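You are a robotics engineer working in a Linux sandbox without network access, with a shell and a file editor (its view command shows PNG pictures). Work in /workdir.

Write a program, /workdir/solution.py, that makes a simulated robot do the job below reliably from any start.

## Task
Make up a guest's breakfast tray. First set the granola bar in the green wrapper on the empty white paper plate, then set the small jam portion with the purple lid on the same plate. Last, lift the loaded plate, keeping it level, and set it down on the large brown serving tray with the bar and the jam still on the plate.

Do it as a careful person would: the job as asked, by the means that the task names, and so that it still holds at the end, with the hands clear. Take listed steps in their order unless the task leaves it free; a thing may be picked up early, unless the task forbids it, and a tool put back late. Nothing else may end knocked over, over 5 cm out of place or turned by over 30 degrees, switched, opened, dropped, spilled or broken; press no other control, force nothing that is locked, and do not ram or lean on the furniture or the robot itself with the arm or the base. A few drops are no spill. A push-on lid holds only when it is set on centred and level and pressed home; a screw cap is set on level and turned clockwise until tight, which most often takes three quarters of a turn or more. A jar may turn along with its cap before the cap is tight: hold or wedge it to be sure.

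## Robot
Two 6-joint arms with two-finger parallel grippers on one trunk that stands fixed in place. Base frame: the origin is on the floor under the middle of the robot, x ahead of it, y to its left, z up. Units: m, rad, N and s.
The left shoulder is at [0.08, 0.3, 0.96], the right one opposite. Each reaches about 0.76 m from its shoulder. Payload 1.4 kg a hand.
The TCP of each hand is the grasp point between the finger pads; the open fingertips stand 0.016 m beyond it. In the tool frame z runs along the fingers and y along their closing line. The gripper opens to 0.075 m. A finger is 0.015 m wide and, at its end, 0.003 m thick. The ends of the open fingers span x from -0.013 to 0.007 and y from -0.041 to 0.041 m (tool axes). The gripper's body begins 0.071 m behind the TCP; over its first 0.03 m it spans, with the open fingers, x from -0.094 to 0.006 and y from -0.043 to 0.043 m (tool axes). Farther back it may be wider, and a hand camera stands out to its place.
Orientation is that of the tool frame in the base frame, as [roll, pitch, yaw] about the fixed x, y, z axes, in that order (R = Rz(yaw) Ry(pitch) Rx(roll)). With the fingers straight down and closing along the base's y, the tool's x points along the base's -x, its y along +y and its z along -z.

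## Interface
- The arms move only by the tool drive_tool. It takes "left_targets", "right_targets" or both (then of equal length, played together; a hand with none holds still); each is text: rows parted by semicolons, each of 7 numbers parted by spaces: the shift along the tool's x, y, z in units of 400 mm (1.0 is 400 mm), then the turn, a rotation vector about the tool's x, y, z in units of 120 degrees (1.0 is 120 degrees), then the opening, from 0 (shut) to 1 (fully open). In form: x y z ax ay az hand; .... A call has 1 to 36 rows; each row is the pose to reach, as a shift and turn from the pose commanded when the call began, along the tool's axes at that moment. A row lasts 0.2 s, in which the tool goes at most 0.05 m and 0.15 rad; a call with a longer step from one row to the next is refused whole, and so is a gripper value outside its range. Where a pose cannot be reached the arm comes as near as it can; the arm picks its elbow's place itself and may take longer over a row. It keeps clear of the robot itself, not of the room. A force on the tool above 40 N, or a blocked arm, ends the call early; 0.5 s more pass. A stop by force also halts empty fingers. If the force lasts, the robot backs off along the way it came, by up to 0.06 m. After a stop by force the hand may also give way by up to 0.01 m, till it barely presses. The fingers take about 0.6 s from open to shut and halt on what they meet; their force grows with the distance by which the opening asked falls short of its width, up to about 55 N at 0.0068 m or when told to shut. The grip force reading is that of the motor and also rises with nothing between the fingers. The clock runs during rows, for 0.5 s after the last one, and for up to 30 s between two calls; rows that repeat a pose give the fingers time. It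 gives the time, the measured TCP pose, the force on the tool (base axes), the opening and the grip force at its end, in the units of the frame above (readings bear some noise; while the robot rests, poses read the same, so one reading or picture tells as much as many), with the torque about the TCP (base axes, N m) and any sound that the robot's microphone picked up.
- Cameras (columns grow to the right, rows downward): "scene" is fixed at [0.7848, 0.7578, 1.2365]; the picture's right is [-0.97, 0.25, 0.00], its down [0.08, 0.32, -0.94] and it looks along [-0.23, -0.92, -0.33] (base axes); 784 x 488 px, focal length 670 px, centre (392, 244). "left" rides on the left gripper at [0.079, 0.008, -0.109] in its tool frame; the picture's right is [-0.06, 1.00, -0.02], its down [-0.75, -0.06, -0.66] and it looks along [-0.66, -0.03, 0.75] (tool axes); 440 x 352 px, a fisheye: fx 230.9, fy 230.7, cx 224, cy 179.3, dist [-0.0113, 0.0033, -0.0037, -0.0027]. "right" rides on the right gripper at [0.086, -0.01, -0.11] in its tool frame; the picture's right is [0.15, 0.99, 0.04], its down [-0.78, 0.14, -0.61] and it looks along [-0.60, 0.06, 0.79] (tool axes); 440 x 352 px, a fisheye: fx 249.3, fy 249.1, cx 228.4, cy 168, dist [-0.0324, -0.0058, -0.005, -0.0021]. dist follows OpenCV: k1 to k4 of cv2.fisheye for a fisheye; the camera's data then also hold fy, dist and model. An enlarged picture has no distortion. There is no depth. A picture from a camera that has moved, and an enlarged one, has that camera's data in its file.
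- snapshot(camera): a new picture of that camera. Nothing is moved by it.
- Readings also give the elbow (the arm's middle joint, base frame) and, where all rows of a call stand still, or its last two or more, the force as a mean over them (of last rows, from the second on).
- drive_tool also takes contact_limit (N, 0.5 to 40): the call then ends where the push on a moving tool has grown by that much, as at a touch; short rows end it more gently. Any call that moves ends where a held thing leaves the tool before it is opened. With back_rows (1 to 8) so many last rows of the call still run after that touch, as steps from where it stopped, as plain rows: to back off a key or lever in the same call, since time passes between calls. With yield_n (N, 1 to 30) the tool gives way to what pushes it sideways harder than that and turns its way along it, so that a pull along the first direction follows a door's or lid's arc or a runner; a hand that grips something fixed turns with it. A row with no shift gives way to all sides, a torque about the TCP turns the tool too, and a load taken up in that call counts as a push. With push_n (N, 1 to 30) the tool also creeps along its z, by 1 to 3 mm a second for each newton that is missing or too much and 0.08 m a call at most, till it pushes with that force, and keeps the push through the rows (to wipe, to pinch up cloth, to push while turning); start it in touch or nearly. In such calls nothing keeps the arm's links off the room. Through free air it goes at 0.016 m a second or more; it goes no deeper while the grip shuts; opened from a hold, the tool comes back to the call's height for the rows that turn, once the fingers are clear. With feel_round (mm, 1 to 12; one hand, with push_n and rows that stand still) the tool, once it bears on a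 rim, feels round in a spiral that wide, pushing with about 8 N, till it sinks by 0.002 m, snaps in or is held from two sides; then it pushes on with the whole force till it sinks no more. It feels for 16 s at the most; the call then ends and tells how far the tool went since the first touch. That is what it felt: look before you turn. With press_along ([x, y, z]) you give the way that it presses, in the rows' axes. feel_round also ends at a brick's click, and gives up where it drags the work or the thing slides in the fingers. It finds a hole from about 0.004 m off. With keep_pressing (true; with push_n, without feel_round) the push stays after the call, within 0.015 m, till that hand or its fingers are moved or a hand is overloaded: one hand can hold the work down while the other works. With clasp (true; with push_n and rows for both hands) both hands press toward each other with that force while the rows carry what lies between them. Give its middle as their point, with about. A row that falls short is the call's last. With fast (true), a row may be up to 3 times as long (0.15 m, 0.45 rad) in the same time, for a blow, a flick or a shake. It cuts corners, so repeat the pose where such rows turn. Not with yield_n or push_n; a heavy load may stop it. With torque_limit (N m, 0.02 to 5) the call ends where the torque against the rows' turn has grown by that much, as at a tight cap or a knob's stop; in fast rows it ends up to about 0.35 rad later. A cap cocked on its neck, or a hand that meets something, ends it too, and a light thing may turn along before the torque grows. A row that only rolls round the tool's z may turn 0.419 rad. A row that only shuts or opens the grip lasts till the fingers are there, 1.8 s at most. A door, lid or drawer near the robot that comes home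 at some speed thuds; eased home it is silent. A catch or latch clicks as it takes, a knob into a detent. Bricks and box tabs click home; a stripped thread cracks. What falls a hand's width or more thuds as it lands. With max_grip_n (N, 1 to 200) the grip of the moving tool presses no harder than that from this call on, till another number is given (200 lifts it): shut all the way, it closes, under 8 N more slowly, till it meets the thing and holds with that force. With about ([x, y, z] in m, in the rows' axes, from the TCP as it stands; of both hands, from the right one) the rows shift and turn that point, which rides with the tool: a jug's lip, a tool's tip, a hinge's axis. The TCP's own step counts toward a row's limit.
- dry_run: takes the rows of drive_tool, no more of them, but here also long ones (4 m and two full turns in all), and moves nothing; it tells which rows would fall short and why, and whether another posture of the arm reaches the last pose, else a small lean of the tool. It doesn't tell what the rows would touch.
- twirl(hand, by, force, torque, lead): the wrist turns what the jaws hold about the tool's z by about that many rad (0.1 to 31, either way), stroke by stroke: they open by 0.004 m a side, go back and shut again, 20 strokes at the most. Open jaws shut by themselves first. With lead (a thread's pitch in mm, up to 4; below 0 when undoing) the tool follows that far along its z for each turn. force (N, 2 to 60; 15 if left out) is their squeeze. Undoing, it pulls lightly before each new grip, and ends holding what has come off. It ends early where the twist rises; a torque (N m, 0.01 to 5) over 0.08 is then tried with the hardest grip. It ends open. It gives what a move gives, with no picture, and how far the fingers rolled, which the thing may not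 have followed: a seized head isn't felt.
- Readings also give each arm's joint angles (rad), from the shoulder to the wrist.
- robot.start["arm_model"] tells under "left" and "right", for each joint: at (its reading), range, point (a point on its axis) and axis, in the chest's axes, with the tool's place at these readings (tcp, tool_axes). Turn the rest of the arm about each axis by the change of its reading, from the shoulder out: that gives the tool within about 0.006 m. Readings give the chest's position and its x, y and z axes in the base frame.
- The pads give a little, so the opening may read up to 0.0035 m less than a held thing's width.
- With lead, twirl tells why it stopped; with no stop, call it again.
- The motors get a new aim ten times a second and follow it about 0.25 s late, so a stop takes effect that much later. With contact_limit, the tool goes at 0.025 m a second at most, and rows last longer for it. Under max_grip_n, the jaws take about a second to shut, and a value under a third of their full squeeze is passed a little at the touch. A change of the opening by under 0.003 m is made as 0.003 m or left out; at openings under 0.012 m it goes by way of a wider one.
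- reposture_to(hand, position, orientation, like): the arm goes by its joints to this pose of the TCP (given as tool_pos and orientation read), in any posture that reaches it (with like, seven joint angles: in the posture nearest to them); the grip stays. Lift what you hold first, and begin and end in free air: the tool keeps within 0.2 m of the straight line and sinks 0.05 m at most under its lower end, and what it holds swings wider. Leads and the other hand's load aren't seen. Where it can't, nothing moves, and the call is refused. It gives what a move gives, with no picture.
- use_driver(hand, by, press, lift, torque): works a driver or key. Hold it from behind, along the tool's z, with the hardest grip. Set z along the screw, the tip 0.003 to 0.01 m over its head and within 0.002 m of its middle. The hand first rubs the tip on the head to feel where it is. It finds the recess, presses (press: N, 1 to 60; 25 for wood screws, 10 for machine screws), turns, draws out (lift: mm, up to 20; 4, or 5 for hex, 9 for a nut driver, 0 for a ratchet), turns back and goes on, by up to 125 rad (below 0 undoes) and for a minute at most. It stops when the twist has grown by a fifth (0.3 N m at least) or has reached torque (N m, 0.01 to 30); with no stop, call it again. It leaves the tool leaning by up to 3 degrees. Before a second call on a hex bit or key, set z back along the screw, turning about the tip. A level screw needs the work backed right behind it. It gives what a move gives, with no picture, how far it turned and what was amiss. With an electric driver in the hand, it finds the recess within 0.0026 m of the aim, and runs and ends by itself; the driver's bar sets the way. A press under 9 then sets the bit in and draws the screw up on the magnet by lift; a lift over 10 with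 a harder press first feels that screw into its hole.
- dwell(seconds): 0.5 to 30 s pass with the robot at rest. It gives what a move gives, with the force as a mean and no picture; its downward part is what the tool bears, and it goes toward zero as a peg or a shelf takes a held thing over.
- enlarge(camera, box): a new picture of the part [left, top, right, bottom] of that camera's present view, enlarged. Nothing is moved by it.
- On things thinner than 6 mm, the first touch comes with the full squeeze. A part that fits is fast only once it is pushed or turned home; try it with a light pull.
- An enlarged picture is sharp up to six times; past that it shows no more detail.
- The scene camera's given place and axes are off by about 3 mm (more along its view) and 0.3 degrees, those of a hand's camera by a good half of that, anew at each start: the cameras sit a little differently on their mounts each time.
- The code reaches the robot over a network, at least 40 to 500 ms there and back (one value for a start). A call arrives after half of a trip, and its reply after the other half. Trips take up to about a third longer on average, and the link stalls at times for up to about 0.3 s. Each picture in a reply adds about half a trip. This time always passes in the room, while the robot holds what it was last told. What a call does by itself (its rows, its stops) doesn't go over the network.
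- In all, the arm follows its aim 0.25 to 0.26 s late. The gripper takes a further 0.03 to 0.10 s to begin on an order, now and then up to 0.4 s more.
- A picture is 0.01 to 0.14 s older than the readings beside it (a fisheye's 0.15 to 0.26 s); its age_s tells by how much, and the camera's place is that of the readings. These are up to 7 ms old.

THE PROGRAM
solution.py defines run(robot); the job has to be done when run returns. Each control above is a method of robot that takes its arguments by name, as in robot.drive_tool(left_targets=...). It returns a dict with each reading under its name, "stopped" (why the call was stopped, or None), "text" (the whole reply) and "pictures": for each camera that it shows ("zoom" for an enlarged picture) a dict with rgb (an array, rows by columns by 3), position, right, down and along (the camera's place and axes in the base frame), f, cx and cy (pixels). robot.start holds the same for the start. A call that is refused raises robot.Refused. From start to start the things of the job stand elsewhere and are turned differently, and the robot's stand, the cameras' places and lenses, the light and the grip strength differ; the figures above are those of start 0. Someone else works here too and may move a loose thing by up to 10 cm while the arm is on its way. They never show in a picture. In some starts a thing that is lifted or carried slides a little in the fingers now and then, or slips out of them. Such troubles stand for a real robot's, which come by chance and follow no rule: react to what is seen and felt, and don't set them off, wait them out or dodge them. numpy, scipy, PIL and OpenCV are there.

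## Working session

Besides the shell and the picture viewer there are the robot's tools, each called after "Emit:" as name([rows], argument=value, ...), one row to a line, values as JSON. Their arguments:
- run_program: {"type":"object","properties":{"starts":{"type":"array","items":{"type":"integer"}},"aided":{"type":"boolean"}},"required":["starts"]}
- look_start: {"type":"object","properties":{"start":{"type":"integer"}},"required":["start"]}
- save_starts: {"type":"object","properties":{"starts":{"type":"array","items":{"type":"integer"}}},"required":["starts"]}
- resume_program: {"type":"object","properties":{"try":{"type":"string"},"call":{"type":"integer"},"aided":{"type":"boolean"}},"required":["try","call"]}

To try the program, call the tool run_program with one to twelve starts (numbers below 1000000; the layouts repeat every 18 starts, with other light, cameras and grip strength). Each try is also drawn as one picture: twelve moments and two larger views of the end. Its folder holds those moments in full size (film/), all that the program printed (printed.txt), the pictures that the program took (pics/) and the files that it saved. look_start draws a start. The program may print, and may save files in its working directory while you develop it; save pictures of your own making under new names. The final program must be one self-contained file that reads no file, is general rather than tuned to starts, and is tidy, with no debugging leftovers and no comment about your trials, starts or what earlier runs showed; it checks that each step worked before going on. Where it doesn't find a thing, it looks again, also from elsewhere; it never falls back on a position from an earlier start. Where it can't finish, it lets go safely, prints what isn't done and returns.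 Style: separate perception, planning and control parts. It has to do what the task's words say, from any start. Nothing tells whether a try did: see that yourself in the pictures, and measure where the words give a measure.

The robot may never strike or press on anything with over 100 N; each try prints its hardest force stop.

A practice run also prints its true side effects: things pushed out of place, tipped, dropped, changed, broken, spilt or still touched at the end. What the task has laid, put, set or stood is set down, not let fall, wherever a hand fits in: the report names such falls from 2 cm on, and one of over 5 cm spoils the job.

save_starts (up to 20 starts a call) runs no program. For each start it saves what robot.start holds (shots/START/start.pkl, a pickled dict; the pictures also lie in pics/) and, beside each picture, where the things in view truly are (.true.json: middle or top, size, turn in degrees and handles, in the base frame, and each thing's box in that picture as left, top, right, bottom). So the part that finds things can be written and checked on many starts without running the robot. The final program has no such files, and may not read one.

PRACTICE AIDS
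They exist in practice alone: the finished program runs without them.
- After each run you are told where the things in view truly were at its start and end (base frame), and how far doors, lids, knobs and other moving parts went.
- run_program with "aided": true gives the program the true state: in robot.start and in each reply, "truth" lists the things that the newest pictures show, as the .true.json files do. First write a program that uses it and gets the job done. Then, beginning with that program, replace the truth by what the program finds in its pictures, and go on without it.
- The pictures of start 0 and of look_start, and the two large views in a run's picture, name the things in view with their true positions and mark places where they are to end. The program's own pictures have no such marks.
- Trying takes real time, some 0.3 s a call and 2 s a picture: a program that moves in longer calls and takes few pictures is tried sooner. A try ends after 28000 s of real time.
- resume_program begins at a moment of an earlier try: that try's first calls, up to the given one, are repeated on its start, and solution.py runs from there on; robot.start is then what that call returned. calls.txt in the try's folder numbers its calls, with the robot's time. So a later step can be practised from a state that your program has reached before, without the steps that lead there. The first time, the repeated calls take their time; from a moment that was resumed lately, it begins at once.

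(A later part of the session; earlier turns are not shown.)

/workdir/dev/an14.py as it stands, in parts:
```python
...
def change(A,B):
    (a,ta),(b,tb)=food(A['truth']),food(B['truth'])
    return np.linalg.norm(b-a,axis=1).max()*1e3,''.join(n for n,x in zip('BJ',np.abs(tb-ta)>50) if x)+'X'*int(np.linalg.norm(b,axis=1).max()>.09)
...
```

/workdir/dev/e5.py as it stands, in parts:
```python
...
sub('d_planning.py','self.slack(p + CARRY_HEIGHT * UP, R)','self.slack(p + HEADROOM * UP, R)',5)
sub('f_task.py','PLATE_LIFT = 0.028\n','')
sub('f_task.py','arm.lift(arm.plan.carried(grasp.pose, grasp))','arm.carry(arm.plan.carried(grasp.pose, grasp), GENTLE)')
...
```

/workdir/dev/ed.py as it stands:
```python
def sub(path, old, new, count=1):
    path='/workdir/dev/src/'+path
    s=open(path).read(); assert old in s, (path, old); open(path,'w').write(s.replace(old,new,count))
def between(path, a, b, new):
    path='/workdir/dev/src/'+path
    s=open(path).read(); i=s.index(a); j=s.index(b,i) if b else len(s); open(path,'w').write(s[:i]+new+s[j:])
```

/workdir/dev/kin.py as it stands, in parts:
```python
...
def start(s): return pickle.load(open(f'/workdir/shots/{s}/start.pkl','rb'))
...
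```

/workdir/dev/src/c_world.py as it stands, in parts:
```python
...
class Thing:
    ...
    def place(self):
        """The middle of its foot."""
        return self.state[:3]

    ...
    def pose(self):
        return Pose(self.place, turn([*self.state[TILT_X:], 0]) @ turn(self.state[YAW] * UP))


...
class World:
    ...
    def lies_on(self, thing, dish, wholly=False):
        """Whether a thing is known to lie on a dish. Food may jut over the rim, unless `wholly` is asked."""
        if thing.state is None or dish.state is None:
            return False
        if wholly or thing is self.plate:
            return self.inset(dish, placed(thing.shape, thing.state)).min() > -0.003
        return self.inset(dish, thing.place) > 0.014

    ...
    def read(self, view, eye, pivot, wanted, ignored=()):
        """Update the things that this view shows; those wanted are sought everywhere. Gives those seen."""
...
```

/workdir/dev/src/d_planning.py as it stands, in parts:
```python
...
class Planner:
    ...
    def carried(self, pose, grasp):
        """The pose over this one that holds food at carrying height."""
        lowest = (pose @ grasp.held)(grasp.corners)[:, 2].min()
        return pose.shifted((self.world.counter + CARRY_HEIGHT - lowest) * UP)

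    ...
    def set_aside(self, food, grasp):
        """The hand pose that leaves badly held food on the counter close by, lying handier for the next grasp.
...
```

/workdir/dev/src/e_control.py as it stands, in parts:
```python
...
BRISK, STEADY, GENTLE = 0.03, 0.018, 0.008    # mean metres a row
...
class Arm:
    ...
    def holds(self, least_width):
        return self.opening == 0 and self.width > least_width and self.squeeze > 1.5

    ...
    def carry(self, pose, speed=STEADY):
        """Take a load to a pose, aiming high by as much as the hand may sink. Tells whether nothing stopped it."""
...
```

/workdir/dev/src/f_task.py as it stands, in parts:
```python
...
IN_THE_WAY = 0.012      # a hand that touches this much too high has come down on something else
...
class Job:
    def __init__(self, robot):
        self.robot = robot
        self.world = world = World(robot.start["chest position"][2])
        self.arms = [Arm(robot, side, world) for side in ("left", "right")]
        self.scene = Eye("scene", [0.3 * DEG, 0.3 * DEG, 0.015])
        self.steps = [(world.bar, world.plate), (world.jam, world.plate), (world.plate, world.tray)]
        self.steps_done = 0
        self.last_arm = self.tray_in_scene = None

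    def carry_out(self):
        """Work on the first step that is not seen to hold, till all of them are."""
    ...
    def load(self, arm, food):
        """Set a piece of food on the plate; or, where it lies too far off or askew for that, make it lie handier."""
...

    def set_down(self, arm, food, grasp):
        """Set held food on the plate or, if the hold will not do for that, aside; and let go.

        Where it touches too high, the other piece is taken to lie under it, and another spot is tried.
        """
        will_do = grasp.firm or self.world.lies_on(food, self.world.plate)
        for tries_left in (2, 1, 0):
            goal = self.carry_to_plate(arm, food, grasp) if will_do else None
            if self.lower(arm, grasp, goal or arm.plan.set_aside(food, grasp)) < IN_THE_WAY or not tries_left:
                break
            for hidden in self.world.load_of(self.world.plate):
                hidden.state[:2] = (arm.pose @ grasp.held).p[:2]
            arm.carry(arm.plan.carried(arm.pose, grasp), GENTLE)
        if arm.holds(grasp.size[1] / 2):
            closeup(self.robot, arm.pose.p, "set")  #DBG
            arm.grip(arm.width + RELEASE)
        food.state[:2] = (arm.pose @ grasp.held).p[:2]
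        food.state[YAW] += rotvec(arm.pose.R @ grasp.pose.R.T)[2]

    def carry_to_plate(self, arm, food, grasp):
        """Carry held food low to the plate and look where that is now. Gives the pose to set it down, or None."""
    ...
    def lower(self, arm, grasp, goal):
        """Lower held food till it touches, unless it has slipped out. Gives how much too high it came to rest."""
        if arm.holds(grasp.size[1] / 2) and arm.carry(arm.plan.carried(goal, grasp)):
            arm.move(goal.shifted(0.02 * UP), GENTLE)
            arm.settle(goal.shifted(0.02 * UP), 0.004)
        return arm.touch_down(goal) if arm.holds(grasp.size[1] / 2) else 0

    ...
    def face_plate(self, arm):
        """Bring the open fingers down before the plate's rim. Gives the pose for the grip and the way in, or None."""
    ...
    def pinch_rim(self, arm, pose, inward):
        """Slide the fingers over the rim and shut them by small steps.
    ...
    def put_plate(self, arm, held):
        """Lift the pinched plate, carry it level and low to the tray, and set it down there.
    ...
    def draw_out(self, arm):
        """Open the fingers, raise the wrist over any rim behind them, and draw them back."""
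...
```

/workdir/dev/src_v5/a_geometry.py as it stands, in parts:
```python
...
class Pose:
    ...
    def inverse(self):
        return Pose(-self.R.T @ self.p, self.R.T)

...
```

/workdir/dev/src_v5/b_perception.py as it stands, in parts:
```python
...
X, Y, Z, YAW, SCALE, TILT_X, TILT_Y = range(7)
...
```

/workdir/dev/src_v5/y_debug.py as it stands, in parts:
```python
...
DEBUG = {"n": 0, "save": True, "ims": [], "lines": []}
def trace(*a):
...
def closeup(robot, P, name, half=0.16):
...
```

View /workdir/dev/m1.png

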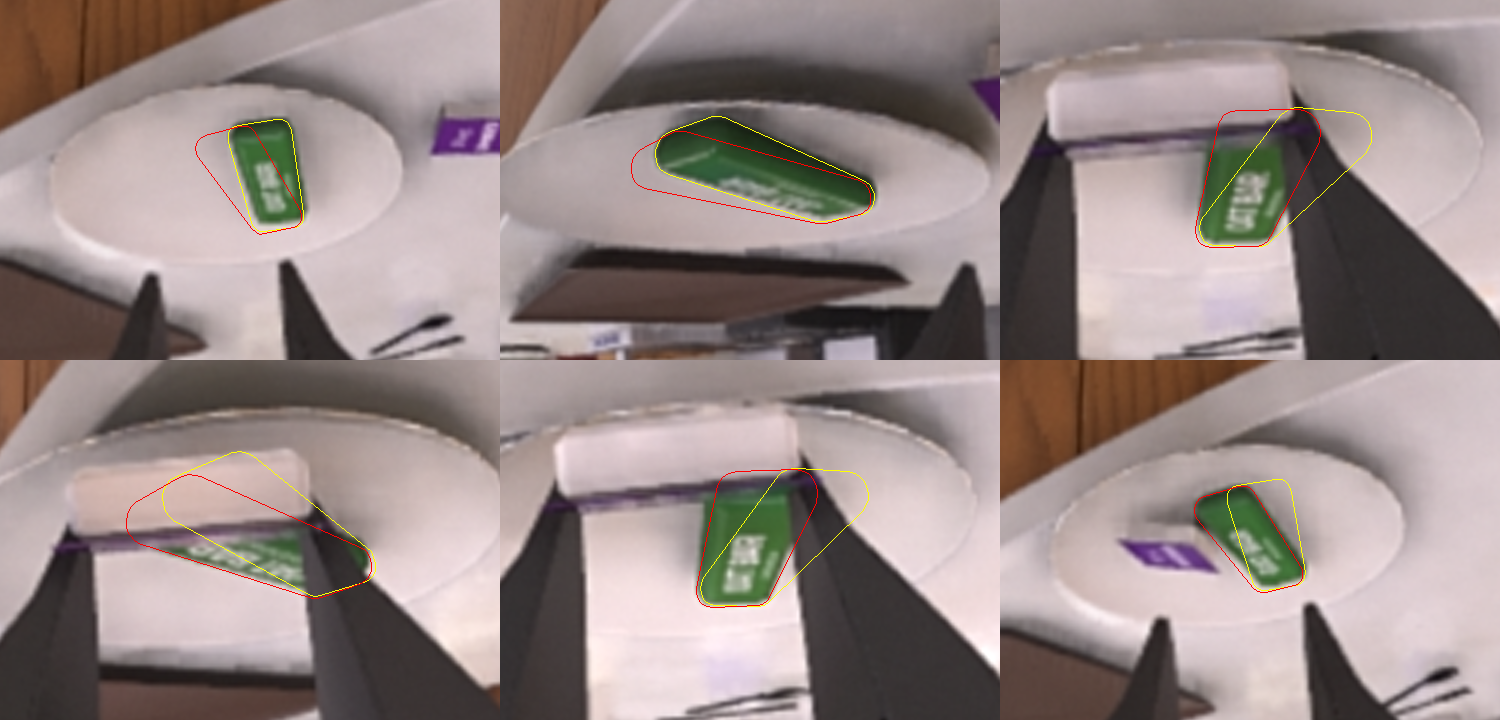

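```bash
cd /workdir/dev && python3 - <<'EOF'
import glob,re,numpy as np
n=0;Z={'granola':[],'jam':[]};moved=[];nm=0
for f in sorted(glob.glob('../runs/0[4-9]*/notes.txt')):
    L=open(f).read().split('\n'); cur=None; seq=[]
    for l in L:
        if l.startswith('place '): cur=l.split()[1]
        elif l.startswith(('== ','aside')) : cur=None
        elif l.startswith('touched') and cur:
            z=float(l.replace(']','').split()[-1]); Z[cur].append(z); seq.append((cur,z)); cur=None
    if any(z>10 for _,z in seq): print(f.split('/')[2],[(c,round(z)) for c,z in seq])
    T=[(m[1],{a:(np.array(eval(b)),float(c),float(t)) for a,b,c,t in re.findall(r'\| (\w+) (\[.*?\]) y(-?\d+) t(\d+)',l)}) for l in L if (m:=re.match(r'TRUTH \d\d(\w+) ',l))]
    for (a,A),(b,B) in zip(T,T[1:]):
        if a=='held' and b=='set' and all(k in A and k in B for k in('bar','plat')) and np.linalg.norm((A['bar'][0]-A['plat'][0])[:2])<.07 and A['bar'][0][2]-A['plat'][0][2]<.01:
            nm+=1; d=np.linalg.norm((A['bar'][0]-A['plat'][0]-B['bar'][0]+B['plat'][0])[:2])
            if d>.004: moved.append((f.split('/')[2],round(d*1e3),B['bar'][1]-A['bar'][1],B['plat'][1]-A['plat'][1]))
for k,v in Z.items(): print(k,len(v),np.percentile(v,[0,5,50,95,99,100]).round(1))
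print(nm,moved)
EOF
```

```text
041_start120 [('granola', 5), ('jam', 17), ('jam', 16), ('jam', 18)]
073_start216 [('granola', 16), ('granola', 13), ('granola', 12), ('jam', 4)]
074_start216 [('granola', 13), ('granola', 12), ('granola', 11), ('jam', 1)]
079_start216 [('granola', 17), ('granola', 16), ('granola', 16), ('jam', 4)]
080_start128 [('granola', -6), ('jam', 14), ('jam', 15), ('jam', 12)]
granola 107 [-8.6 -4.4  0.7 12.7 16.4 16.9]
jam 107 [-8.  -7.1  0.8 11.  16.5 17.7]
58 [('041_start120', 37, 34.0, 0.0)]
```

```bash
cd /workdir/dev && sed -n '/^== jam/,/^== plate/p' ../runs/041_start120/notes.txt | grep -vE "misfit|accept|shown" | cut -c1-250 | head -70
```

```text
== jam portion left
pick jam portion cost 0.3 skew/lean/side [ 0. 36.  0.] off 0 need 36 slack 0.01864 gaps [0.013 0.021 0.045] open 0.06413 True
l t 77.5 true [0.5762 0.1094 0.96  ] lag [-1.5 -1.4  4.6] F [-13.5   1.9  -3.7] elb 0.796 0.77 w 0.0644 0.1
LOOK 8 left err [ 1.276  -1.0747  6.0714] +- [0.3393 0.2928 1.4046] | plate [ 0.544 -0.073  0.878  0.     0.999  0.     0.   ] | granola bar [  0.563  -0.049   0.884 141.798   0.999   0.287  -0.207] | jam portion [  0.598   0.082   0.878 123.731   1.
pick jam portion cost 0.3474 skew/lean/side [ 0. 36.  0.] off 0 need 36 slack 0.01577 gaps [0.013 0.022 0.045] open 0.06452 True
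l t 80.3 true [0.5934 0.0886 0.9241] lag [-2.2  2.7  4.5] F [-12.4   3.7  -1.9] elb 0.695 0.66 w 0.0644 0
l t 81.4 true [0.5969 0.0868 0.9205] lag [-0.6  3.2  4.8] F [-6.7  2.7 -0.5] elb 0.658 0.63 w 0.0644 0.1
still there? [4.353]
l t 83.3 true [0.5979 0.0865 0.9012] lag [1.1 3.3 2.6] F [ 8.5 -0.9  1.7] elb 0.744 0.74 w 0.0644 0.1
l t 84.4 true [0.5971 0.0859 0.8958] lag [1.4 3.  1.2] F [ 5.7 -1.2  1.2] elb 0.764 0.77 w 0.0644 0.1
l t 85.4 true [0.5971 0.0859 0.8953] lag [2.2 3.  4.7] F [ 8.1 -1.7  4.1] elb 0.791 0.8 w 0.0644 0
l t 86.4 true [0.597  0.0859 0.8954] lag [2.1 3.  8.8] F [ 9.5 -1.2  4.3] elb 0.805 0.82 w 0.0644 0.2
touched [ 1.3931  0.0011 -0.1676]
l t 87.5 true [0.5971 0.086  0.8954] lag [2.2 3.1 3.8] F [-6.7  1.5 -0.2] elb 0.803 0.8 w 0.0644 0.2
l t 88.5 true [0.597  0.0861 0.8994] lag [2.1 3.2 3.2] F [-7.6  2.4 -1. ] elb 0.785 0.78 w 0.0644 0
TRUTH 04down | bar [0.56, -0.05, 0.886] y-39 t0 | plat [0.54, -0.074, 0.881] y-19 t0 | port [0.598, 0.079, 0.879] y-147 t0 | tray [0.578, -0.497, 0.881] y-92 t0
l t 92.8 true [0.5969 0.0837 0.9   ] lag [2.  0.8 3.7] F [-4.6  1.2 -0.1] elb 0.777 0.78 w 0.0344 7.6
l t 94.7 true [0.595  0.0859 0.9351] lag [-0.6  0.   3.7] F [-2.5  0.9 -0.9] elb 0.586 0.58 w 0.0344 7.8
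TRUTH 05held | bar [0.56, -0.05, 0.886] y-39 t0 | plat [0.54, -0.074, 0.881] y-19 t0 | port [0.598, 0.081, 0.914] y-147 t0 | tray [0.578, -0.497, 0.881] y-92 t0
== put jam portion
place jam portion cost 0.8154 d [-0.03  -0.012] swing/tip [16.  0.] slack/over/near/lens [0.02  0.    0.01  0.051]
l t 98.7 true [ 0.4685 -0.0648  0.9369] lag [0.8 1.8 2.4] F [-4.9  5.9 -2.8] elb 0.853 0.84 w 0.0344 7.4
LOOK 9 left err [ 0.9548 -0.7295  2.4612] +- [0.2898 0.2968 0.8478] | plate [ 0.539 -0.073  0.878  0.     1.     0.     0.   ]
place jam portion cost 1.057 d [-0.024 -0.018] swing/tip [16.  0.] slack/over/near/lens [0.015 0.    0.011 0.051]
l t 101.6 true [ 0.5081 -0.0902  0.9356] lag [-1.7 -1.4  4.2] F [-8.   7.5 -1.9] elb 0.525 0.52 w 0.0344 7.8
l t 102.9 true [ 0.508  -0.0908  0.9215] lag [-2.6 -1.4  0.1] F [ 7.6 -7.5  1.7] elb 0.581 0.59 w 0.0344 7.2
l t 104.4 true [ 0.5142 -0.0945  0.918 ] lag [ 2.4 -5.7 13.6] F [ 6.2 -6.   4.8] elb 0.679 0.69 w 0.0344 7.4
touched [ 3.6451 -5.0522 16.5638]
l t 105.4 true [ 0.513  -0.0929  0.9177] lag [ 1.2 -4.1  8.3] F [-8.6  8.1 -3.1] elb 0.672 0.67 w 0.0344 7.3
l t 106.5 true [ 0.5116 -0.091   0.9189] lag [-0.2 -2.2  5.9] F [-1.1 -0.1  0.4] elb 0.656 0.64 w 0.0344 7.1
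l t 107.9 true [ 0.5099 -0.0909  0.929 ] lag [-1.7  0.1 -2.9] F [-3.7  4.7 -1.7] elb 0.581 0.57 w 0.0344 7.1
place jam portion cost 0.7252 d [-0.024 -0.018] swing/tip [16.  0.] slack/over/near/lens [0.015 0.    0.011 0.051]
l t 109.7 true [ 0.4711 -0.0708  0.9246] lag [  2.3   1.9 -10. ] F [-1.5  3.4 -1.5] elb 0.752 0.76 w 0.0344 7.5
l t 111 true [ 0.4702 -0.0702  0.9353] lag [ 1.4  2.5 -7.3] F [-2.4  2.6 -2.7] elb 0.705 0.71 w 0.0344 7
LOOK 10 left err [ 1.0199 -0.6026  2.2504] +- [0.2659 0.2672 0.8083] | plate [ 0.539 -0.073  0.878  0.     1.     0.     0.   ]
place jam portion cost 0.7322 d [-0.024 -0.018] swing/tip [16.  0.] slack/over/near/lens [0.015 0.    0.011 0.051]
l t 113.9 true [ 0.5062 -0.09    0.9353] lag [-3.8 -0.9  3.9] F [-8.4  8.3 -1.8] elb 0.541 0.53 w 0.0344 7.2
l t 115.2 true [ 0.5073 -0.0913  0.9203] lag [-3.1 -1.9 -1.1] F [ 5.7 -6.   1.8] elb 0.607 0.6 w 0.0344 6.7
l t 116.7 true [ 0.5141 -0.0964  0.9176] lag [ 2.2 -7.9 13.2] F [ 4.7 -6.4  2.7] elb 0.684 0.71 w 0.0344 7.9
touched [ 3.7264 -6.9949 16.1531]
l t 117.7 true [ 0.5126 -0.0947  0.9174] lag [ 0.7 -6.2  8. ] F [-6.1  5.5 -1.5] elb 0.675 0.68 w 0.0344 6.6
l t 118.8 true [ 0.5105 -0.0928  0.9179] lag [-1.4 -4.3  5.3] F [-7.7  6.3 -1. ] elb 0.661 0.66 w 0.0344 7.2
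l t 120.3 true [ 0.5097 -0.0938  0.9288] lag [-0.8 -1.  -3.1] F [ 4.9 -5.8  1. ] elb 0.574 0.56 w 0.0344 7.2
place jam portion cost 0.7225 d [-0.024 -0.018] swing/tip [16.  0.] slack/over/near/lens [0.015 0.    0.011 0.051]
l t 122.1 true [ 0.4687 -0.0695  0.9262] lag [ 0.1  3.1 -8.4] F [-4.6  5.3 -3.9] elb 0.794 0.77 w 0.0344 7.3
l t 123.1 true [ 0.4691 -0.0701  0.9383] lag [ 0.5  2.5 -3. ] F [-8.9  8.4 -4.8] elb 0.745 0.72 w 0.034 6.5
LOOK 11 left err [ 1.0228 -0.6431  2.123 ] +- [0.2402 0.2439 0.7864] | plate [ 0.539 -0.073  0.878  0.     1.     0.     0.   ]
place jam portion cost 0.7281 d [-0.024 -0.018] swing/tip [16.  0.] slack/over/near/lens [0.015 0.    0.011 0.051]
l t 126 true [ 0.5043 -0.0904  0.9339] lag [-5.7 -1.2  2.5] F [-9.2  9.8 -3.3] elb 0.569 0.52 w 0.034 7
l t 127.3 true [ 0.5066 -0.0922  0.9235] lag [-3.8 -2.7  2.1] F [ 6.6 -5.7  1.7] elb 0.604 0.6 w 0.034 6.5
l t 128.4 true [ 0.5101 -0.0887  0.9226] lag [-3.5 -1.5  3. ] F [-7.5  8.2 -2.1] elb 0.604 0.59 w 0.034 6.7
l t 129.6 true [ 0.5164 -0.0935  0.9191] lag [ 2.6 -5.9 14.7] F [ 7.9 -7.5  6. ] elb 0.684 0.69 w 0.034 6.5
touched [ 6.0002 -3.9914 17.7256]
l t 130.7 true [ 0.5151 -0.0925  0.9195] lag [ 1.3 -4.9 10.1] F [ 0.9 -1.5  0.2] elb 0.67 0.66 w 0.034 7.1
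l t 131.7 true [ 0.5127 -0.0901  0.9197] lag [-1.1 -2.5  5.6] F [-6.8  5.7 -1.7] elb 0.656 0.63 w 0.034 6.5
TRUTH 06set | bar [0.547, -0.085, 0.886] y-5 t0 | plat [0.54, -0.074, 0.881] y-19 t0 | port [0.516, -0.093, 0.901] y-114 t2 | tray [0.578, -0.497, 0.881] y-92 t0
l t 134.6 true [ 0.5112 -0.0905  0.9202] lag [-2.6 -2.9  6.1] F [-0.6  0.8  0.1] elb 0.654 0.63 w 0.0452 0
l t 136.2 true [ 0.497  -0.0753  0.9668] lag [-1.7 -1.5 -5.4] F [ 8.8 -9.   3.5] elb 0.541 0.52 w 0.0452 0.1
l t 138.5 true [0.399  0.0471 1.0555] lag [ 1.4 -3.  -2.8] F [ 6.3 -6.   4. ] elb 1.288 1.29 w 0.026 0
LOOK 12 left err [ 0.6437 -0.8962 -1.1111] +- [0.4701 0.4953 2.4547] | plate [ 0.536 -0.067  0.878  0.     1.001  0.     0.   ] | granola bar [  0.546  -0.075   0.884 174.392   0.994   0.554   1.284] | jam portion [  0.53   -0.1     0.885 156.354   1
l t 144.5 true [0.4781 0.2986 1.0602] lag [-1.9 -1.3  1.9] F [-4.8 -0.6 -3.7] elb 1.25 1.24 w 0.026 0
LOOK 13 right err [-1.234   2.1308  4.1565] +- [0.2115 0.4735 1.9042] | plate [ 0.544 -0.076  0.878  0.     1.001  0.     0.   ] | tray [ 0.58  -0.498  0.878 87.43   0.995  0.     0.   ] | jam portion [  0.531  -0.08    0.885 156.935   1.054   0.657 
== plate right
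```

```bash
cd /workdir/dev && cat x14.py an14.py; ls ../runs | grep -E '^0(6[5-9]|7)' | tr '\n' ' '; grep -h "^RIG\|^CYC" ../runs/075_*/notes.txt | head -5
```

```text
LOG = []
# name, bite, lower, sink, height, limit
MODES = [("b20", .020, 0, .005, .033, 7), ("b30", .030, .003, .006, .033, 7), ("b30high", .030, .003, .006, .07, 7), ("b30open", .030, .003, .006, .033, None)]
CYCLES = 32


def closeup(*a, **k):
    pass


def note(job, arm, k, mode, tag, look=True):
    r = job.robot.snapshot(camera="scene") if look else {}
    LOG.append(dict(k=k, mode=mode, tag=tag, p=arm.reading.p, R=arm.reading.R, w=arm.width, f=arm.squeeze,
                    truth={t["name"]: t for t in r.get("truth") or []}))
    if tag == "free":
        pickle.dump(LOG, open("log.pkl", "wb"))
    return LOG[-1]["truth"]


def rig(self, arm):
    global RIM_BITE
    rnd = np.random.default_rng(int(self.robot.start["left_tool_pos"][0] * 1e4))
    order = np.concatenate([rnd.permutation(len(MODES)) for _ in range(CYCLES)])
    grip = self.face_plate(arm)
    DEBUG["save"] = False
    T = note(self, arm, -1, "", "free")
    plate = self.world.plate
    offset, home = plate.place[:2] - T["paper plate"]["centre"][:2], plate.place.copy()
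    self.world.bar.state = self.world.jam.state = None
    for k in range(CYCLES):
        mode, RIM_BITE, lower, sink, height, limit = MODES[order[k]]
        c = np.array(T["paper plate"]["centre"])
        if any(n not in T or span(np.array(T[n]["centre"]) - c) > .085 for n in ("granola bar", "jam portion")):
            break
        plate.state[:2] = c[:2] + offset
        grip = arm.plan.rim_grip(grip[0].R)
        Z_ = turn(rnd.uniform(-8, 8) * DEG * UP)
        pose, inward = Pose(plate.place + Z_ @ (grip[0].p - plate.place) - lower * UP, Z_ @ grip[0].R), Z_ @ grip[1]
        arm.move(pose.shifted((lower + 0.002) * UP - (RIM_BITE + .008) * inward), GENTLE, RIM_OPENING)
        arm.settle(pose.shifted((lower + 0.001) * UP - (RIM_BITE + .006) * inward), 0.002)
        arm.drive(arm.command.shifted(pose.p - arm.pose.p - 0.003 * UP), GENTLE)
        for opening in (0.018, 0.011, 0.007, 0.0035) if limit else (0.018, 0.0114, 0.0082, 0.005, 0.0018):
            too_high = arm.pose.p[2] - (pose.p[2] - sink)
            arm.drive(arm.command.shifted(-0.6 * too_high * UP), GENTLE, opening, max_grip_n=limit or 200)
        if limit:
            arm.grip(0, limit)
            arm.firm_up()
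        source = arm.pose
        note(self, arm, k, mode, "shut")
        up = source.dipped(-LOADED_DROOP, source.p).shifted((height + .014) * UP)
        side = np.cross(UP, inward)
        back = (home - plate.place) * [1, 1, 0] - .006 * inward
        for y in (0, .06, .12, .06, 1e-9):
            f = arm.squeeze
            arm.move(up.shifted(y * side + bool(y) * back), STEADY if y else GENTLE * (height + .014) / .047)
            note(self, arm, k, mode, "go", False)
            if not arm.width > PINCHED_RIM:
                break
            if limit and arm.squeeze < .65 * f:
                arm.firm_up()
        note(self, arm, k, mode, "end")
        arm.move(source.shifted(back - 0.001 * UP), GENTLE)
        self.draw_out(arm)
        T = note(self, arm, k, mode, "free")
    raise Unfinished("rig")


Job.serve = rig
import pickle,sys,numpy as np
from collections import defaultdict
S=defaultdict(list)
def food(T):
    P=T['paper plate'];c=np.array(P['centre']);y=np.radians(P['yaw'])
    R=np.array([[np.cos(y),np.sin(y)],[-np.sin(y),np.cos(y)]])
    return (np.array([R@(np.array(T[k]['centre'])-c)[:2] if k in T else [.5]*2 for k in('granola bar','jam portion')]),
            np.array([T[k]['tilt'] if k in T else 0 for k in('granola bar','jam portion')]))
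def change(A,B):
    (a,ta),(b,tb)=food(A['truth']),food(B['truth'])
    return np.linalg.norm(b-a,axis=1).max()*1e3,''.join(n for n,x in zip('BJ',np.abs(tb-ta)>50) if x)+'X'*int(np.linalg.norm(b,axis=1).max()>.09)
for d in sys.argv[1:]:
    if d[0]=='-': continue
    try: L=pickle.load(open(d+'/log.pkl','rb'))
    except Exception as e: print(d,e); continue
    before=L[0]
    for k in range(L[-1]['k']+1):
        C=[e for e in L if e['k']==k];tags={e['tag']:e for e in C}
        if 'free' not in tags: break
        dist=[np.linalg.norm((np.array(tags[t]['truth']['paper plate']['centre'])-tags[t]['p'])[:2])*1e3 for t in('shut','end')]
        tilt=[tags[t]['truth']['paper plate']['tilt'] for t in('shut','end')]
        h0,f0=change(before,tags['shut']);h1,f1=change(tags['shut'],tags['end']);h2,f2=change(tags['end'],tags['free'])
        W=np.array([[e['w']*1e3,e['f']] for e in C if e['tag'] in('shut','go')])
        event=np.ptp(W[:,0])>.45 or np.ptp(W[:,1])>2.5 or h1>6 or dist[1]-dist[0]>4
        S[C[0]['mode']].append(dict(event=event,h0=h0,h1=h1,h2=h2,f0=f0,f1=f1,f2=f2,t0=tilt[0],t=tilt[1],d=dist[0],w=W[0,0]))
        if '-a' in sys.argv or (max(h0,h1,h2)>20 or f0 or f1 or f2) and '-q' not in sys.argv:
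            print(d.split('start')[-1],k,C[0]['mode'],f"d{dist[0]:.0f}>{dist[1]:.0f} t{tilt[0]}>{tilt[1]} hop {h0:.0f}{f0}/{h1:.0f}{f1}/{h2:.0f}{f2}",' '.join(f"{w:.1f}/{f:.0f}" for w,f in W))
        before=tags['free']
for m,v in sorted(S.items()):
    g=lambda k,vv=v:np.array([x[k] for x in vv]);ev=[x for x in v if x['event']]
    print(m,'cycles',len(v),'events',len(ev),'d',np.percentile(g('d'),[5,50,95]).round(),'shut tilt',np.percentile(g('t0'),[50,95,100]),'end tilt',np.percentile(g('t'),[50,75,90,100]),'n>=9:',(g('t')>=9).sum())
    for n,k in(('shut',0),('carry',1),('down',2)):
        print('   ',n,'hops',sorted(int(x) for x in g(f'h{k}') if x>8),'flips',[x for x in map(str,g(f'f{k}')) if x])
065_start130 066_start128 067_start216 068_start128 069_start216 070_start128 071_start216 072_start130 073_start128 073_start129 073_start130 073_start150 073_start151 073_start152 073_start216 073_start28 073_start38 073_start40 073_start41 073_start43 074_start128 074_start129 074_start130 074_start216 074_start38 074_start43 075_start130 075_start43 076_start123 076_start128 076_start129 076_start130 076_start137 076_start140 076_start149 076_start216 076_start28 076_start38 076_start40 076_start43 077_start149 077_start28 077_start43 078_start140 078_start149 078_start40 079_start123 079_start128 079_start129 079_start130 079_start137 079_start140 079_start149 079_start216 079_start28 079_start38 079_start40 079_start43 
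```

```bash
cd /workdir/dev && cat > an15.py <<'EOF'
import pickle,sys,glob,numpy as np
exec(open('an14.py').read().split('for d in sys.argv')[0])
rows=[]
for d in sorted(glob.glob('../runs/07[4-9]_*')):
    try: L=pickle.load(open(d+'/log.pkl','rb'))
    except Exception: continue
    if not isinstance(L[0],dict) or 'tag' not in L[0]: continue
    for k in range(L[-1]['k']+1):
        C=[e for e in L if e['k']==k];tags={e['tag']:e for e in C}
        if not {'free','shut','end'}<=set(tags): continue
        T=tags['shut']['truth']
        if not {'granola bar','jam portion','paper plate'}<=set(T) or 'paper plate' not in tags['end']['truth']: continue
        c=np.array(T['paper plate']['centre'])[:2]; f=c-tags['shut']['p'][:2]; f/=np.linalg.norm(f)
        b,j=[(np.array(T[n]['centre'])[:2]-c)@f*1e3 for n in('granola bar','jam portion')]
        h1,f1=change(tags['shut'],tags['end'])
        rows.append((d.split('/')[-1],C[0]['mode'],b,j,h1,f1,tags['end']['truth']['paper plate']['tilt']))
print(len(rows))
for name,col in(('jam',3),('bar',2)):
  for lo,hi in((-99,-20),(-20,0),(0,20),(20,99)):
    v=[r for r in rows if lo<=r[col]<hi]
    print(name,lo,hi,'n',len(v),'hop>20',sum(r[4]>20 for r in v),'J',sum('J' in r[5] for r in v),'B',sum('B' in r[5] for r in v),'X',sum('X' in r[5] for r in v),'any',sum(bool(r[5]) for r in v),'tilt>=9',sum(r[6]>=9 for r in v))
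EOF
python3 an15.py
```

```text
246
jam -99 -20 n 47 hop>20 6 J 3 B 3 X 2 any 4 tilt>=9 6
jam -20 0 n 53 hop>20 5 J 2 B 1 X 2 any 4 tilt>=9 3
jam 0 20 n 50 hop>20 4 J 4 B 2 X 1 any 4 tilt>=9 6
jam 20 99 n 94 hop>20 10 J 9 B 5 X 4 any 12 tilt>=9 8
bar -99 -20 n 65 hop>20 7 J 7 B 2 X 2 any 9 tilt>=9 5
bar -20 0 n 81 hop>20 8 J 7 B 3 X 3 any 8 tilt>=9 9
bar 0 20 n 60 hop>20 6 J 3 B 4 X 4 any 6 tilt>=9 5
bar 20 99 n 40 hop>20 4 J 1 B 2 X 2 any 3 tilt>=9 4
```

```bash
cd /workdir/dev && python3 - <<'EOF'
from ed import sub, between
between('f_task.py','    def set_down(self, arm, food, grasp):','        if arm.holds(grasp.size[1] / 2):\n            closeup(self.robot, arm.pose.p, "set")','''    def set_down(self, arm, food, grasp):
        """Set held food on the plate, and let go.

        It is set aside for a new look instead if the hold will not do, or the first time that it touches too high.
        """
        will_do = grasp.firm or self.world.lies_on(food, self.world.plate)
        goal = self.carry_to_plate(arm, food, grasp) if will_do else None
        if goal and self.lower(arm, grasp, goal) > IN_THE_WAY and food not in self.hindered:
            self.hindered.add(food)
            arm.carry(arm.plan.carried(arm.pose, grasp), GENTLE)
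            goal = None
        if goal is None:
            self.lower(arm, grasp, arm.plan.set_aside(food, grasp))
''')
sub('f_task.py','''        self.steps_done = 0
        self.last_arm''','''        self.steps_done = 0
        self.hindered = set()       # food that has met something on its way down to the plate
        self.last_arm''')
EOF
cat > x16.py <<'EOF'


def _carry(self, arm, food, grasp, _plain=Job.carry_to_plate):
    w = self.world
    if food is w.jam and not DEBUG.get("faked") and FAKE(self.robot):
        DEBUG["faked"] = True
        w.bar.state[:2] = 2 * w.plate.state[:2] - w.bar.state[:2]
        look = self.look
        self.look = lambda arm, wanted, ignored=(), grasp=None: look(arm, wanted, w.food, grasp)
        goal = _plain(self, arm, food, grasp)
        self.look = look
        return goal
    return _plain(self, arm, food, grasp)


FAKE = lambda robot: int(robot.start["left_tool_pos"][0] * 1e4 + .5) % 2
Job.carry_to_plate = _carry


def _serve(self, arm, _plain=Job.serve):
    DEBUG.setdefault("home", self.world.plate.place.copy())
    _plain(self, arm)


Job.serve = _serve


def run(robot):
    job = Job(robot)
    try:
        job.carry_out()
        job.survey = lambda: None
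        tray, watch_tray = job.world.tray, job.watch_tray
        for k in range(3):
            arm = job.last_arm
            trace("== BACK")
            grip = job.face_plate(arm)
            if not grip:
                break
            job.pinch_rim(arm, *grip)
            real, job.watch_tray = tray.state.copy(), lambda follow: None
            tray.state[:3] = DEBUG["home"]
            job.put_plate(arm, arm.pose.inverse() @ job.world.plate.pose)
            job.draw_out(arm)
            tray.state, job.watch_tray, job.steps_done = real, watch_tray, 0
            for a in job.arms:
                a.seen.clear()
            job.carry_out()
            print("cycle", k, "ok")
    except Unfinished as e:
        print("Stopped", e)
EOF
./mk.sh x16.py && python3 -c "import sys; sys.path.insert(0,'..'); import solution; print('ok')"; sed -n '/def set_down(self, arm/,/def carry_to_plate/p' src/f_task.py
```

```text
ok
    def set_down(self, arm, food, grasp):
        """Set held food on the plate, and let go.

        It is set aside for a new look instead if the hold will not do, or the first time that it touches too high.
        """
        will_do = grasp.firm or self.world.lies_on(food, self.world.plate)
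        goal = self.carry_to_plate(arm, food, grasp) if will_do else None
        if goal and self.lower(arm, grasp, goal) > IN_THE_WAY and food not in self.hindered:
            self.hindered.add(food)
            arm.carry(arm.plan.carried(arm.pose, grasp), GENTLE)
            goal = None
        if goal is None:
            self.lower(arm, grasp, arm.plan.set_aside(food, grasp))
        if arm.holds(grasp.size[1] / 2):
            closeup(self.robot, arm.pose.p, "set")  #DBG
            arm.grip(arm.width + RELEASE)
        food.state[:2] = (arm.pose @ grasp.held).p[:2]
        food.state[YAW] += rotvec(arm.pose.R @ grasp.pose.R.T)[2]

    def carry_to_plate(self, arm, food, grasp):
```

Emit:
run_program(starts=[38,40,137,140,216,130,28,128], aided=true)

```text
start 38: the program crashed; ended at 525 s after 338 calls; force stops 0; side effects: the hand isn't clear of bench plate; picture: runs/082_start38/film.png
truly, at the start (base frame, m): granola bar middle [0.642, 0.194, 0.868], turned 125.0 degrees; paper plate middle [0.635, -0.051, 0.869], turned 11.0 degrees; jam portion middle [0.672, 0.099, 0.867], turned -32.0 degrees; serving tray middle [0.739, -0.441, 0.869], turned -92.0 degrees
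truly, at the end (base frame, m): granola bar middle [0.668, -0.032, 0.877], turned 153.0 degrees; paper plate middle [0.637, -0.046, 0.869], turned 46.0 degrees; jam portion middle [0.637, -0.069, 0.873], turned 11.0 degrees; serving tray middle [0.739, -0.441, 0.869], turned -92.0 degrees
truly, parts that move: crockery cupboard door turns from 0 (shut) to 100 (open) degrees: 0 at the start, 0 to 0 on the way, 0 at the end; upper cutlery drawer slides from 0 (shut) to 420 (open) mm: 0 at the start, 0 to 0 on the way, 0 at the end
cycle 0 ok
Traceback (most recent call last):
  File "solution.py", line 1661, in run
    job.draw_out(arm)
    ~~~~~~~~~~~~^^^^^
  File "solution.py", line 1532, in draw_out
    arm.drive(arm.command.shifted(-0.04 * along), GENTLE)
    ~~~~~~~~~^^^^^^^^^^^^^^^^^^^^^^^^^^^^^^^^^^^^^^^^^^^^
  File "solution.py", line 1109, in drive
    reply = self.robot.drive_tool(**{f"{self.side}_targets": "; ".join(rows)}, **options)
Refused: row 8 steps farther than a row can; nothing moved

start 40: the program ran to its end; ended at 276 s after 174 calls; force stops 0; side effects: none; picture: runs/082_start40/film.png
truly, at the start (base frame, m): granola bar middle [0.668, 0.303, 0.878], turned -13.0 degrees; paper plate middle [0.589, 0.036, 0.878], turned -13.0 degrees; jam portion middle [0.661, 0.185, 0.877], turned -47.0 degrees; serving tray middle [0.734, -0.331, 0.879], turned 79.0 degrees; upper cutlery drawer middle [0.713, -0.497, 0.66], slid to 0.0 (shut 0.0, open 0.42); crockery cupboard door middle [0.558, 0.23, 0.486], turned to 0.0 degrees (shut 0.0, open 100.0); plastic cup middle [0.834, 0.386, 0.913], turned 88.0 degrees
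truly, at the end (base frame, m): granola bar middle [0.723, -0.34, 0.891], turned -39.0 degrees; paper plate middle [0.731, -0.32, 0.886], turned -29.0 degrees; jam portion middle [0.7, -0.332, 0.906], turned -2.0 degrees; serving tray middle [0.734, -0.331, 0.879], turned 79.0 degrees
truly, parts that move: upper cutlery drawer slides from 0 (shut) to 420 (open) mm: 0 at the start, 0 to 0 on the way, 0 at the end; crockery cupboard door turns from 0 (shut) to 100 (open) degrees: 0 at the start, 0 to 0 on the way, 0 at the end
Stopped cannot find the granola bar

start 137: the program ran to its end; ended at 589 s after 465 calls; force stops 0; side effects: none; picture: runs/082_start137/film.png
truly, at the start (base frame, m): granola bar middle [0.653, 0.269, 0.883], turned 35.0 degrees; paper plate middle [0.597, -0.031, 0.883], turned 172.0 degrees; jam portion middle [0.581, 0.127, 0.881], turned -84.0 degrees; serving tray middle [0.699, -0.378, 0.884], turned -79.0 degrees; upper cutlery drawer middle [0.698, -0.538, 0.665], slid to 0.0 (shut 0.0, open 0.42); crockery cupboard door middle [0.562, 0.192, 0.49], turned to 0.0 degrees (shut 0.0, open 100.0)
truly, at the end (base frame, m): granola bar middle [0.724, -0.38, 0.896], turned -7.0 degrees; paper plate middle [0.705, -0.386, 0.891], turned -151.0 degrees; jam portion middle [0.702, -0.423, 0.895], turned -52.0 degrees; serving tray middle [0.698, -0.378, 0.884], turned -79.0 degrees; plastic cup middle [0.892, 0.356, 0.92], turned 71.0 degrees
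truly, parts that move: upper cutlery drawer slides from 0 (shut) to 420 (open) mm: 0 at the start, 0 to 0 on the way, 0 at the end; crockery cupboard door turns from 0 (shut) to 100 (open) degrees: 0 at the start, 0 to 0 on the way, 0 at the end
cycle 0 ok
cycle 1 ok
cycle 2 ok

start 140: the program ran to its end; ended at 655 s after 493 calls; force stops 0; side effects: none; picture: runs/082_start140/film.png
truly, at the start (base frame, m): granola bar middle [0.6, 0.286, 0.876], turned -178.0 degrees; paper plate middle [0.583, -0.004, 0.876], turned -106.0 degrees; jam portion middle [0.568, 0.206, 0.874], turned -121.0 degrees; serving tray middle [0.725, -0.353, 0.877], turned -104.0 degrees; upper cutlery drawer middle [0.671, -0.489, 0.658], slid to 0.0 (shut 0.0, open 0.42); crockery cupboard door middle [0.545, 0.243, 0.483], turned to 0.0 degrees (shut 0.0, open 100.0)
truly, at the end (base frame, m): granola bar middle [0.75, -0.355, 0.889], turned 89.0 degrees; paper plate middle [0.724, -0.349, 0.884], turned -171.0 degrees; jam portion middle [0.698, -0.338, 0.888], turned -172.0 degrees; serving tray middle [0.728, -0.35, 0.877], turned -104.0 degrees; plastic cup middle [0.833, 0.486, 0.915], turned 37.0 degrees
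truly, parts that move: upper cutlery drawer slides from 0 (shut) to 420 (open) mm: 0 at the start, 0 to 0 on the way, 0 at the end; crockery cupboard door turns from 0 (shut) to 100 (open) degrees: 0 at the start, 0 to 0 on the way, 0 at the end; waffle batter tap turns from 0 (shut) to 50 (open) degrees: -0 at the start, -0 to -0 on the way, -0 at the end
cycle 0 ok
cycle 1 ok
cycle 2 ok

start 216: the program ran to its end; ended at 859 s after 515 calls; force stops 0; side effects: none; picture: runs/082_start216/film.png
truly, at the start (base frame, m): granola bar middle [0.638, 0.21, 0.872], turned -77.0 degrees; paper plate middle [0.537, 0.028, 0.873], turned -17.0 degrees; jam portion middle [0.503, 0.225, 0.871], turned -74.0 degrees; serving tray middle [0.705, -0.324, 0.873], turned -102.0 degrees; plastic cup middle [0.748, 0.445, 0.911], turned 29.0 degrees; upper cutlery drawer middle [0.679, -0.481, 0.654], slid to 0.0 (shut 0.0, open 0.42); crockery cupboard door middle [0.487, 0.238, 0.48], turned to 0.0 degrees (shut 0.0, open 100.0)
truly, at the end (base frame, m): granola bar middle [0.701, -0.319, 0.886], turned -98.0 degrees; paper plate middle [0.712, -0.32, 0.881], turned -100.0 degrees; jam portion middle [0.756, -0.323, 0.884], turned 141.0 degrees; serving tray middle [0.71, -0.32, 0.873], turned -102.0 degrees; plastic cup middle [0.748, 0.445, 0.911], turned 29.0 degrees
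truly, parts that move: upper cutlery drawer slides from 0 (shut) to 420 (open) mm: 0 at the start, 0 to 0 on the way, 0 at the end; crockery cupboard door turns from 0 (shut) to 100 (open) degrees: 0 at the start, 0 to 0 on the way, 0 at the end; waffle batter tap turns from 0 (shut) to 50 (open) degrees: -0 at the start, -0 to -0 on the way, -0 at the end
cycle 0 ok
cycle 1 ok
cycle 2 ok

start 130: the program ran to its end; ended at 184 s after 104 calls; force stops 0; side effects: none; picture: runs/082_start130/film.png
truly, at the start (base frame, m): granola bar middle [0.668, 0.303, 0.878], turned -13.0 degrees; paper plate middle [0.589, 0.036, 0.878], turned -13.0 degrees; jam portion middle [0.661, 0.185, 0.877], turned -47.0 degrees; serving tray middle [0.734, -0.331, 0.879], turned 79.0 degrees; upper cutlery drawer middle [0.713, -0.497, 0.66], slid to 0.0 (shut 0.0, open 0.42); crockery cupboard door middle [0.558, 0.23, 0.486], turned to 0.0 degrees (shut 0.0, open 100.0); plastic cup middle [0.834, 0.386, 0.913], turned 88.0 degrees
truly, at the end (base frame, m): granola bar middle [0.578, 0.013, 0.883], turned -27.0 degrees; paper plate middle [0.589, 0.036, 0.878], turned -13.0 degrees; jam portion middle [0.559, 0.015, 0.898], turned 12.0 degrees; serving tray middle [0.734, -0.331, 0.879], turned 79.0 degrees; plastic cup middle [0.834, 0.386, 0.913], turned 88.0 degrees
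truly, parts that move: upper cutlery drawer slides from 0 (shut) to 420 (open) mm: 0 at the start, 0 to 0 on the way, 0 at the end; crockery cupboard door turns from 0 (shut) to 100 (open) degrees: 0 at the start, 0 to 0 on the way, 0 at the end
Stopped cannot find the granola bar

start 28: the program ran to its end; ended at 603 s after 480 calls; force stops 0; side effects: none; picture: runs/082_start28/film.png
truly, at the start (base frame, m): granola bar middle [0.523, 0.32, 0.869], turned 95.0 degrees; paper plate middle [0.532, 0.009, 0.87], turned 1.0 degrees; jam portion middle [0.524, 0.189, 0.868], turned -114.0 degrees; serving tray middle [0.692, -0.327, 0.87], turned 78.0 degrees; upper cutlery drawer middle [0.671, -0.501, 0.652], slid to 0.0 (shut 0.0, open 0.42)
truly, at the end (base frame, m): granola bar middle [0.677, -0.29, 0.883], turned 50.0 degrees; paper plate middle [0.696, -0.308, 0.878], turned -110.0 degrees; jam portion middle [0.714, -0.32, 0.882], turned 118.0 degrees; serving tray middle [0.704, -0.316, 0.87], turned 78.0 degrees; plastic cup middle [0.762, 0.443, 0.906], turned 40.0 degrees
truly, parts that move: upper cutlery drawer slides from 0 (shut) to 420 (open) mm: 0 at the start, 0 to 0 on the way, 0 at the end; crockery cupboard door turns from 0 (shut) to 100 (open) degrees: 0 at the start, 0 to 0 on the way, 0 at the end; waffle batter tap turns from 0 (shut) to 50 (open) degrees: -0 at the start, -0 to -0 on the way, -0 at the end
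cycle 0 ok
cycle 1 ok
cycle 2 ok

start 128: the program ran to its end; ended at 496 s after 434 calls; force stops 0; side effects: none; picture: runs/082_start128/film.png
truly, at the start (base frame, m): granola bar middle [0.642, 0.194, 0.868], turned 125.0 degrees; paper plate middle [0.635, -0.051, 0.869], turned 11.0 degrees; jam portion middle [0.672, 0.099, 0.867], turned -32.0 degrees; serving tray middle [0.739, -0.441, 0.869], turned -92.0 degrees
truly, at the end (base frame, m): granola bar middle [0.73, -0.445, 0.882], turned 174.0 degrees; paper plate middle [0.735, -0.45, 0.877], turned 21.0 degrees; jam portion middle [0.75, -0.401, 0.881], turned -48.0 degrees; serving tray middle [0.739, -0.442, 0.869], turned -92.0 degrees
truly, parts that move: crockery cupboard door turns from 0 (shut) to 100 (open) degrees: 0 at the start, 0 to 0 on the way, 0 at the end; upper cutlery drawer slides from 0 (shut) to 420 (open) mm: 0 at the start, 0 to 0 on the way, 0 at the end
cycle 0 ok
cycle 1 ok
cycle 2 ok
```

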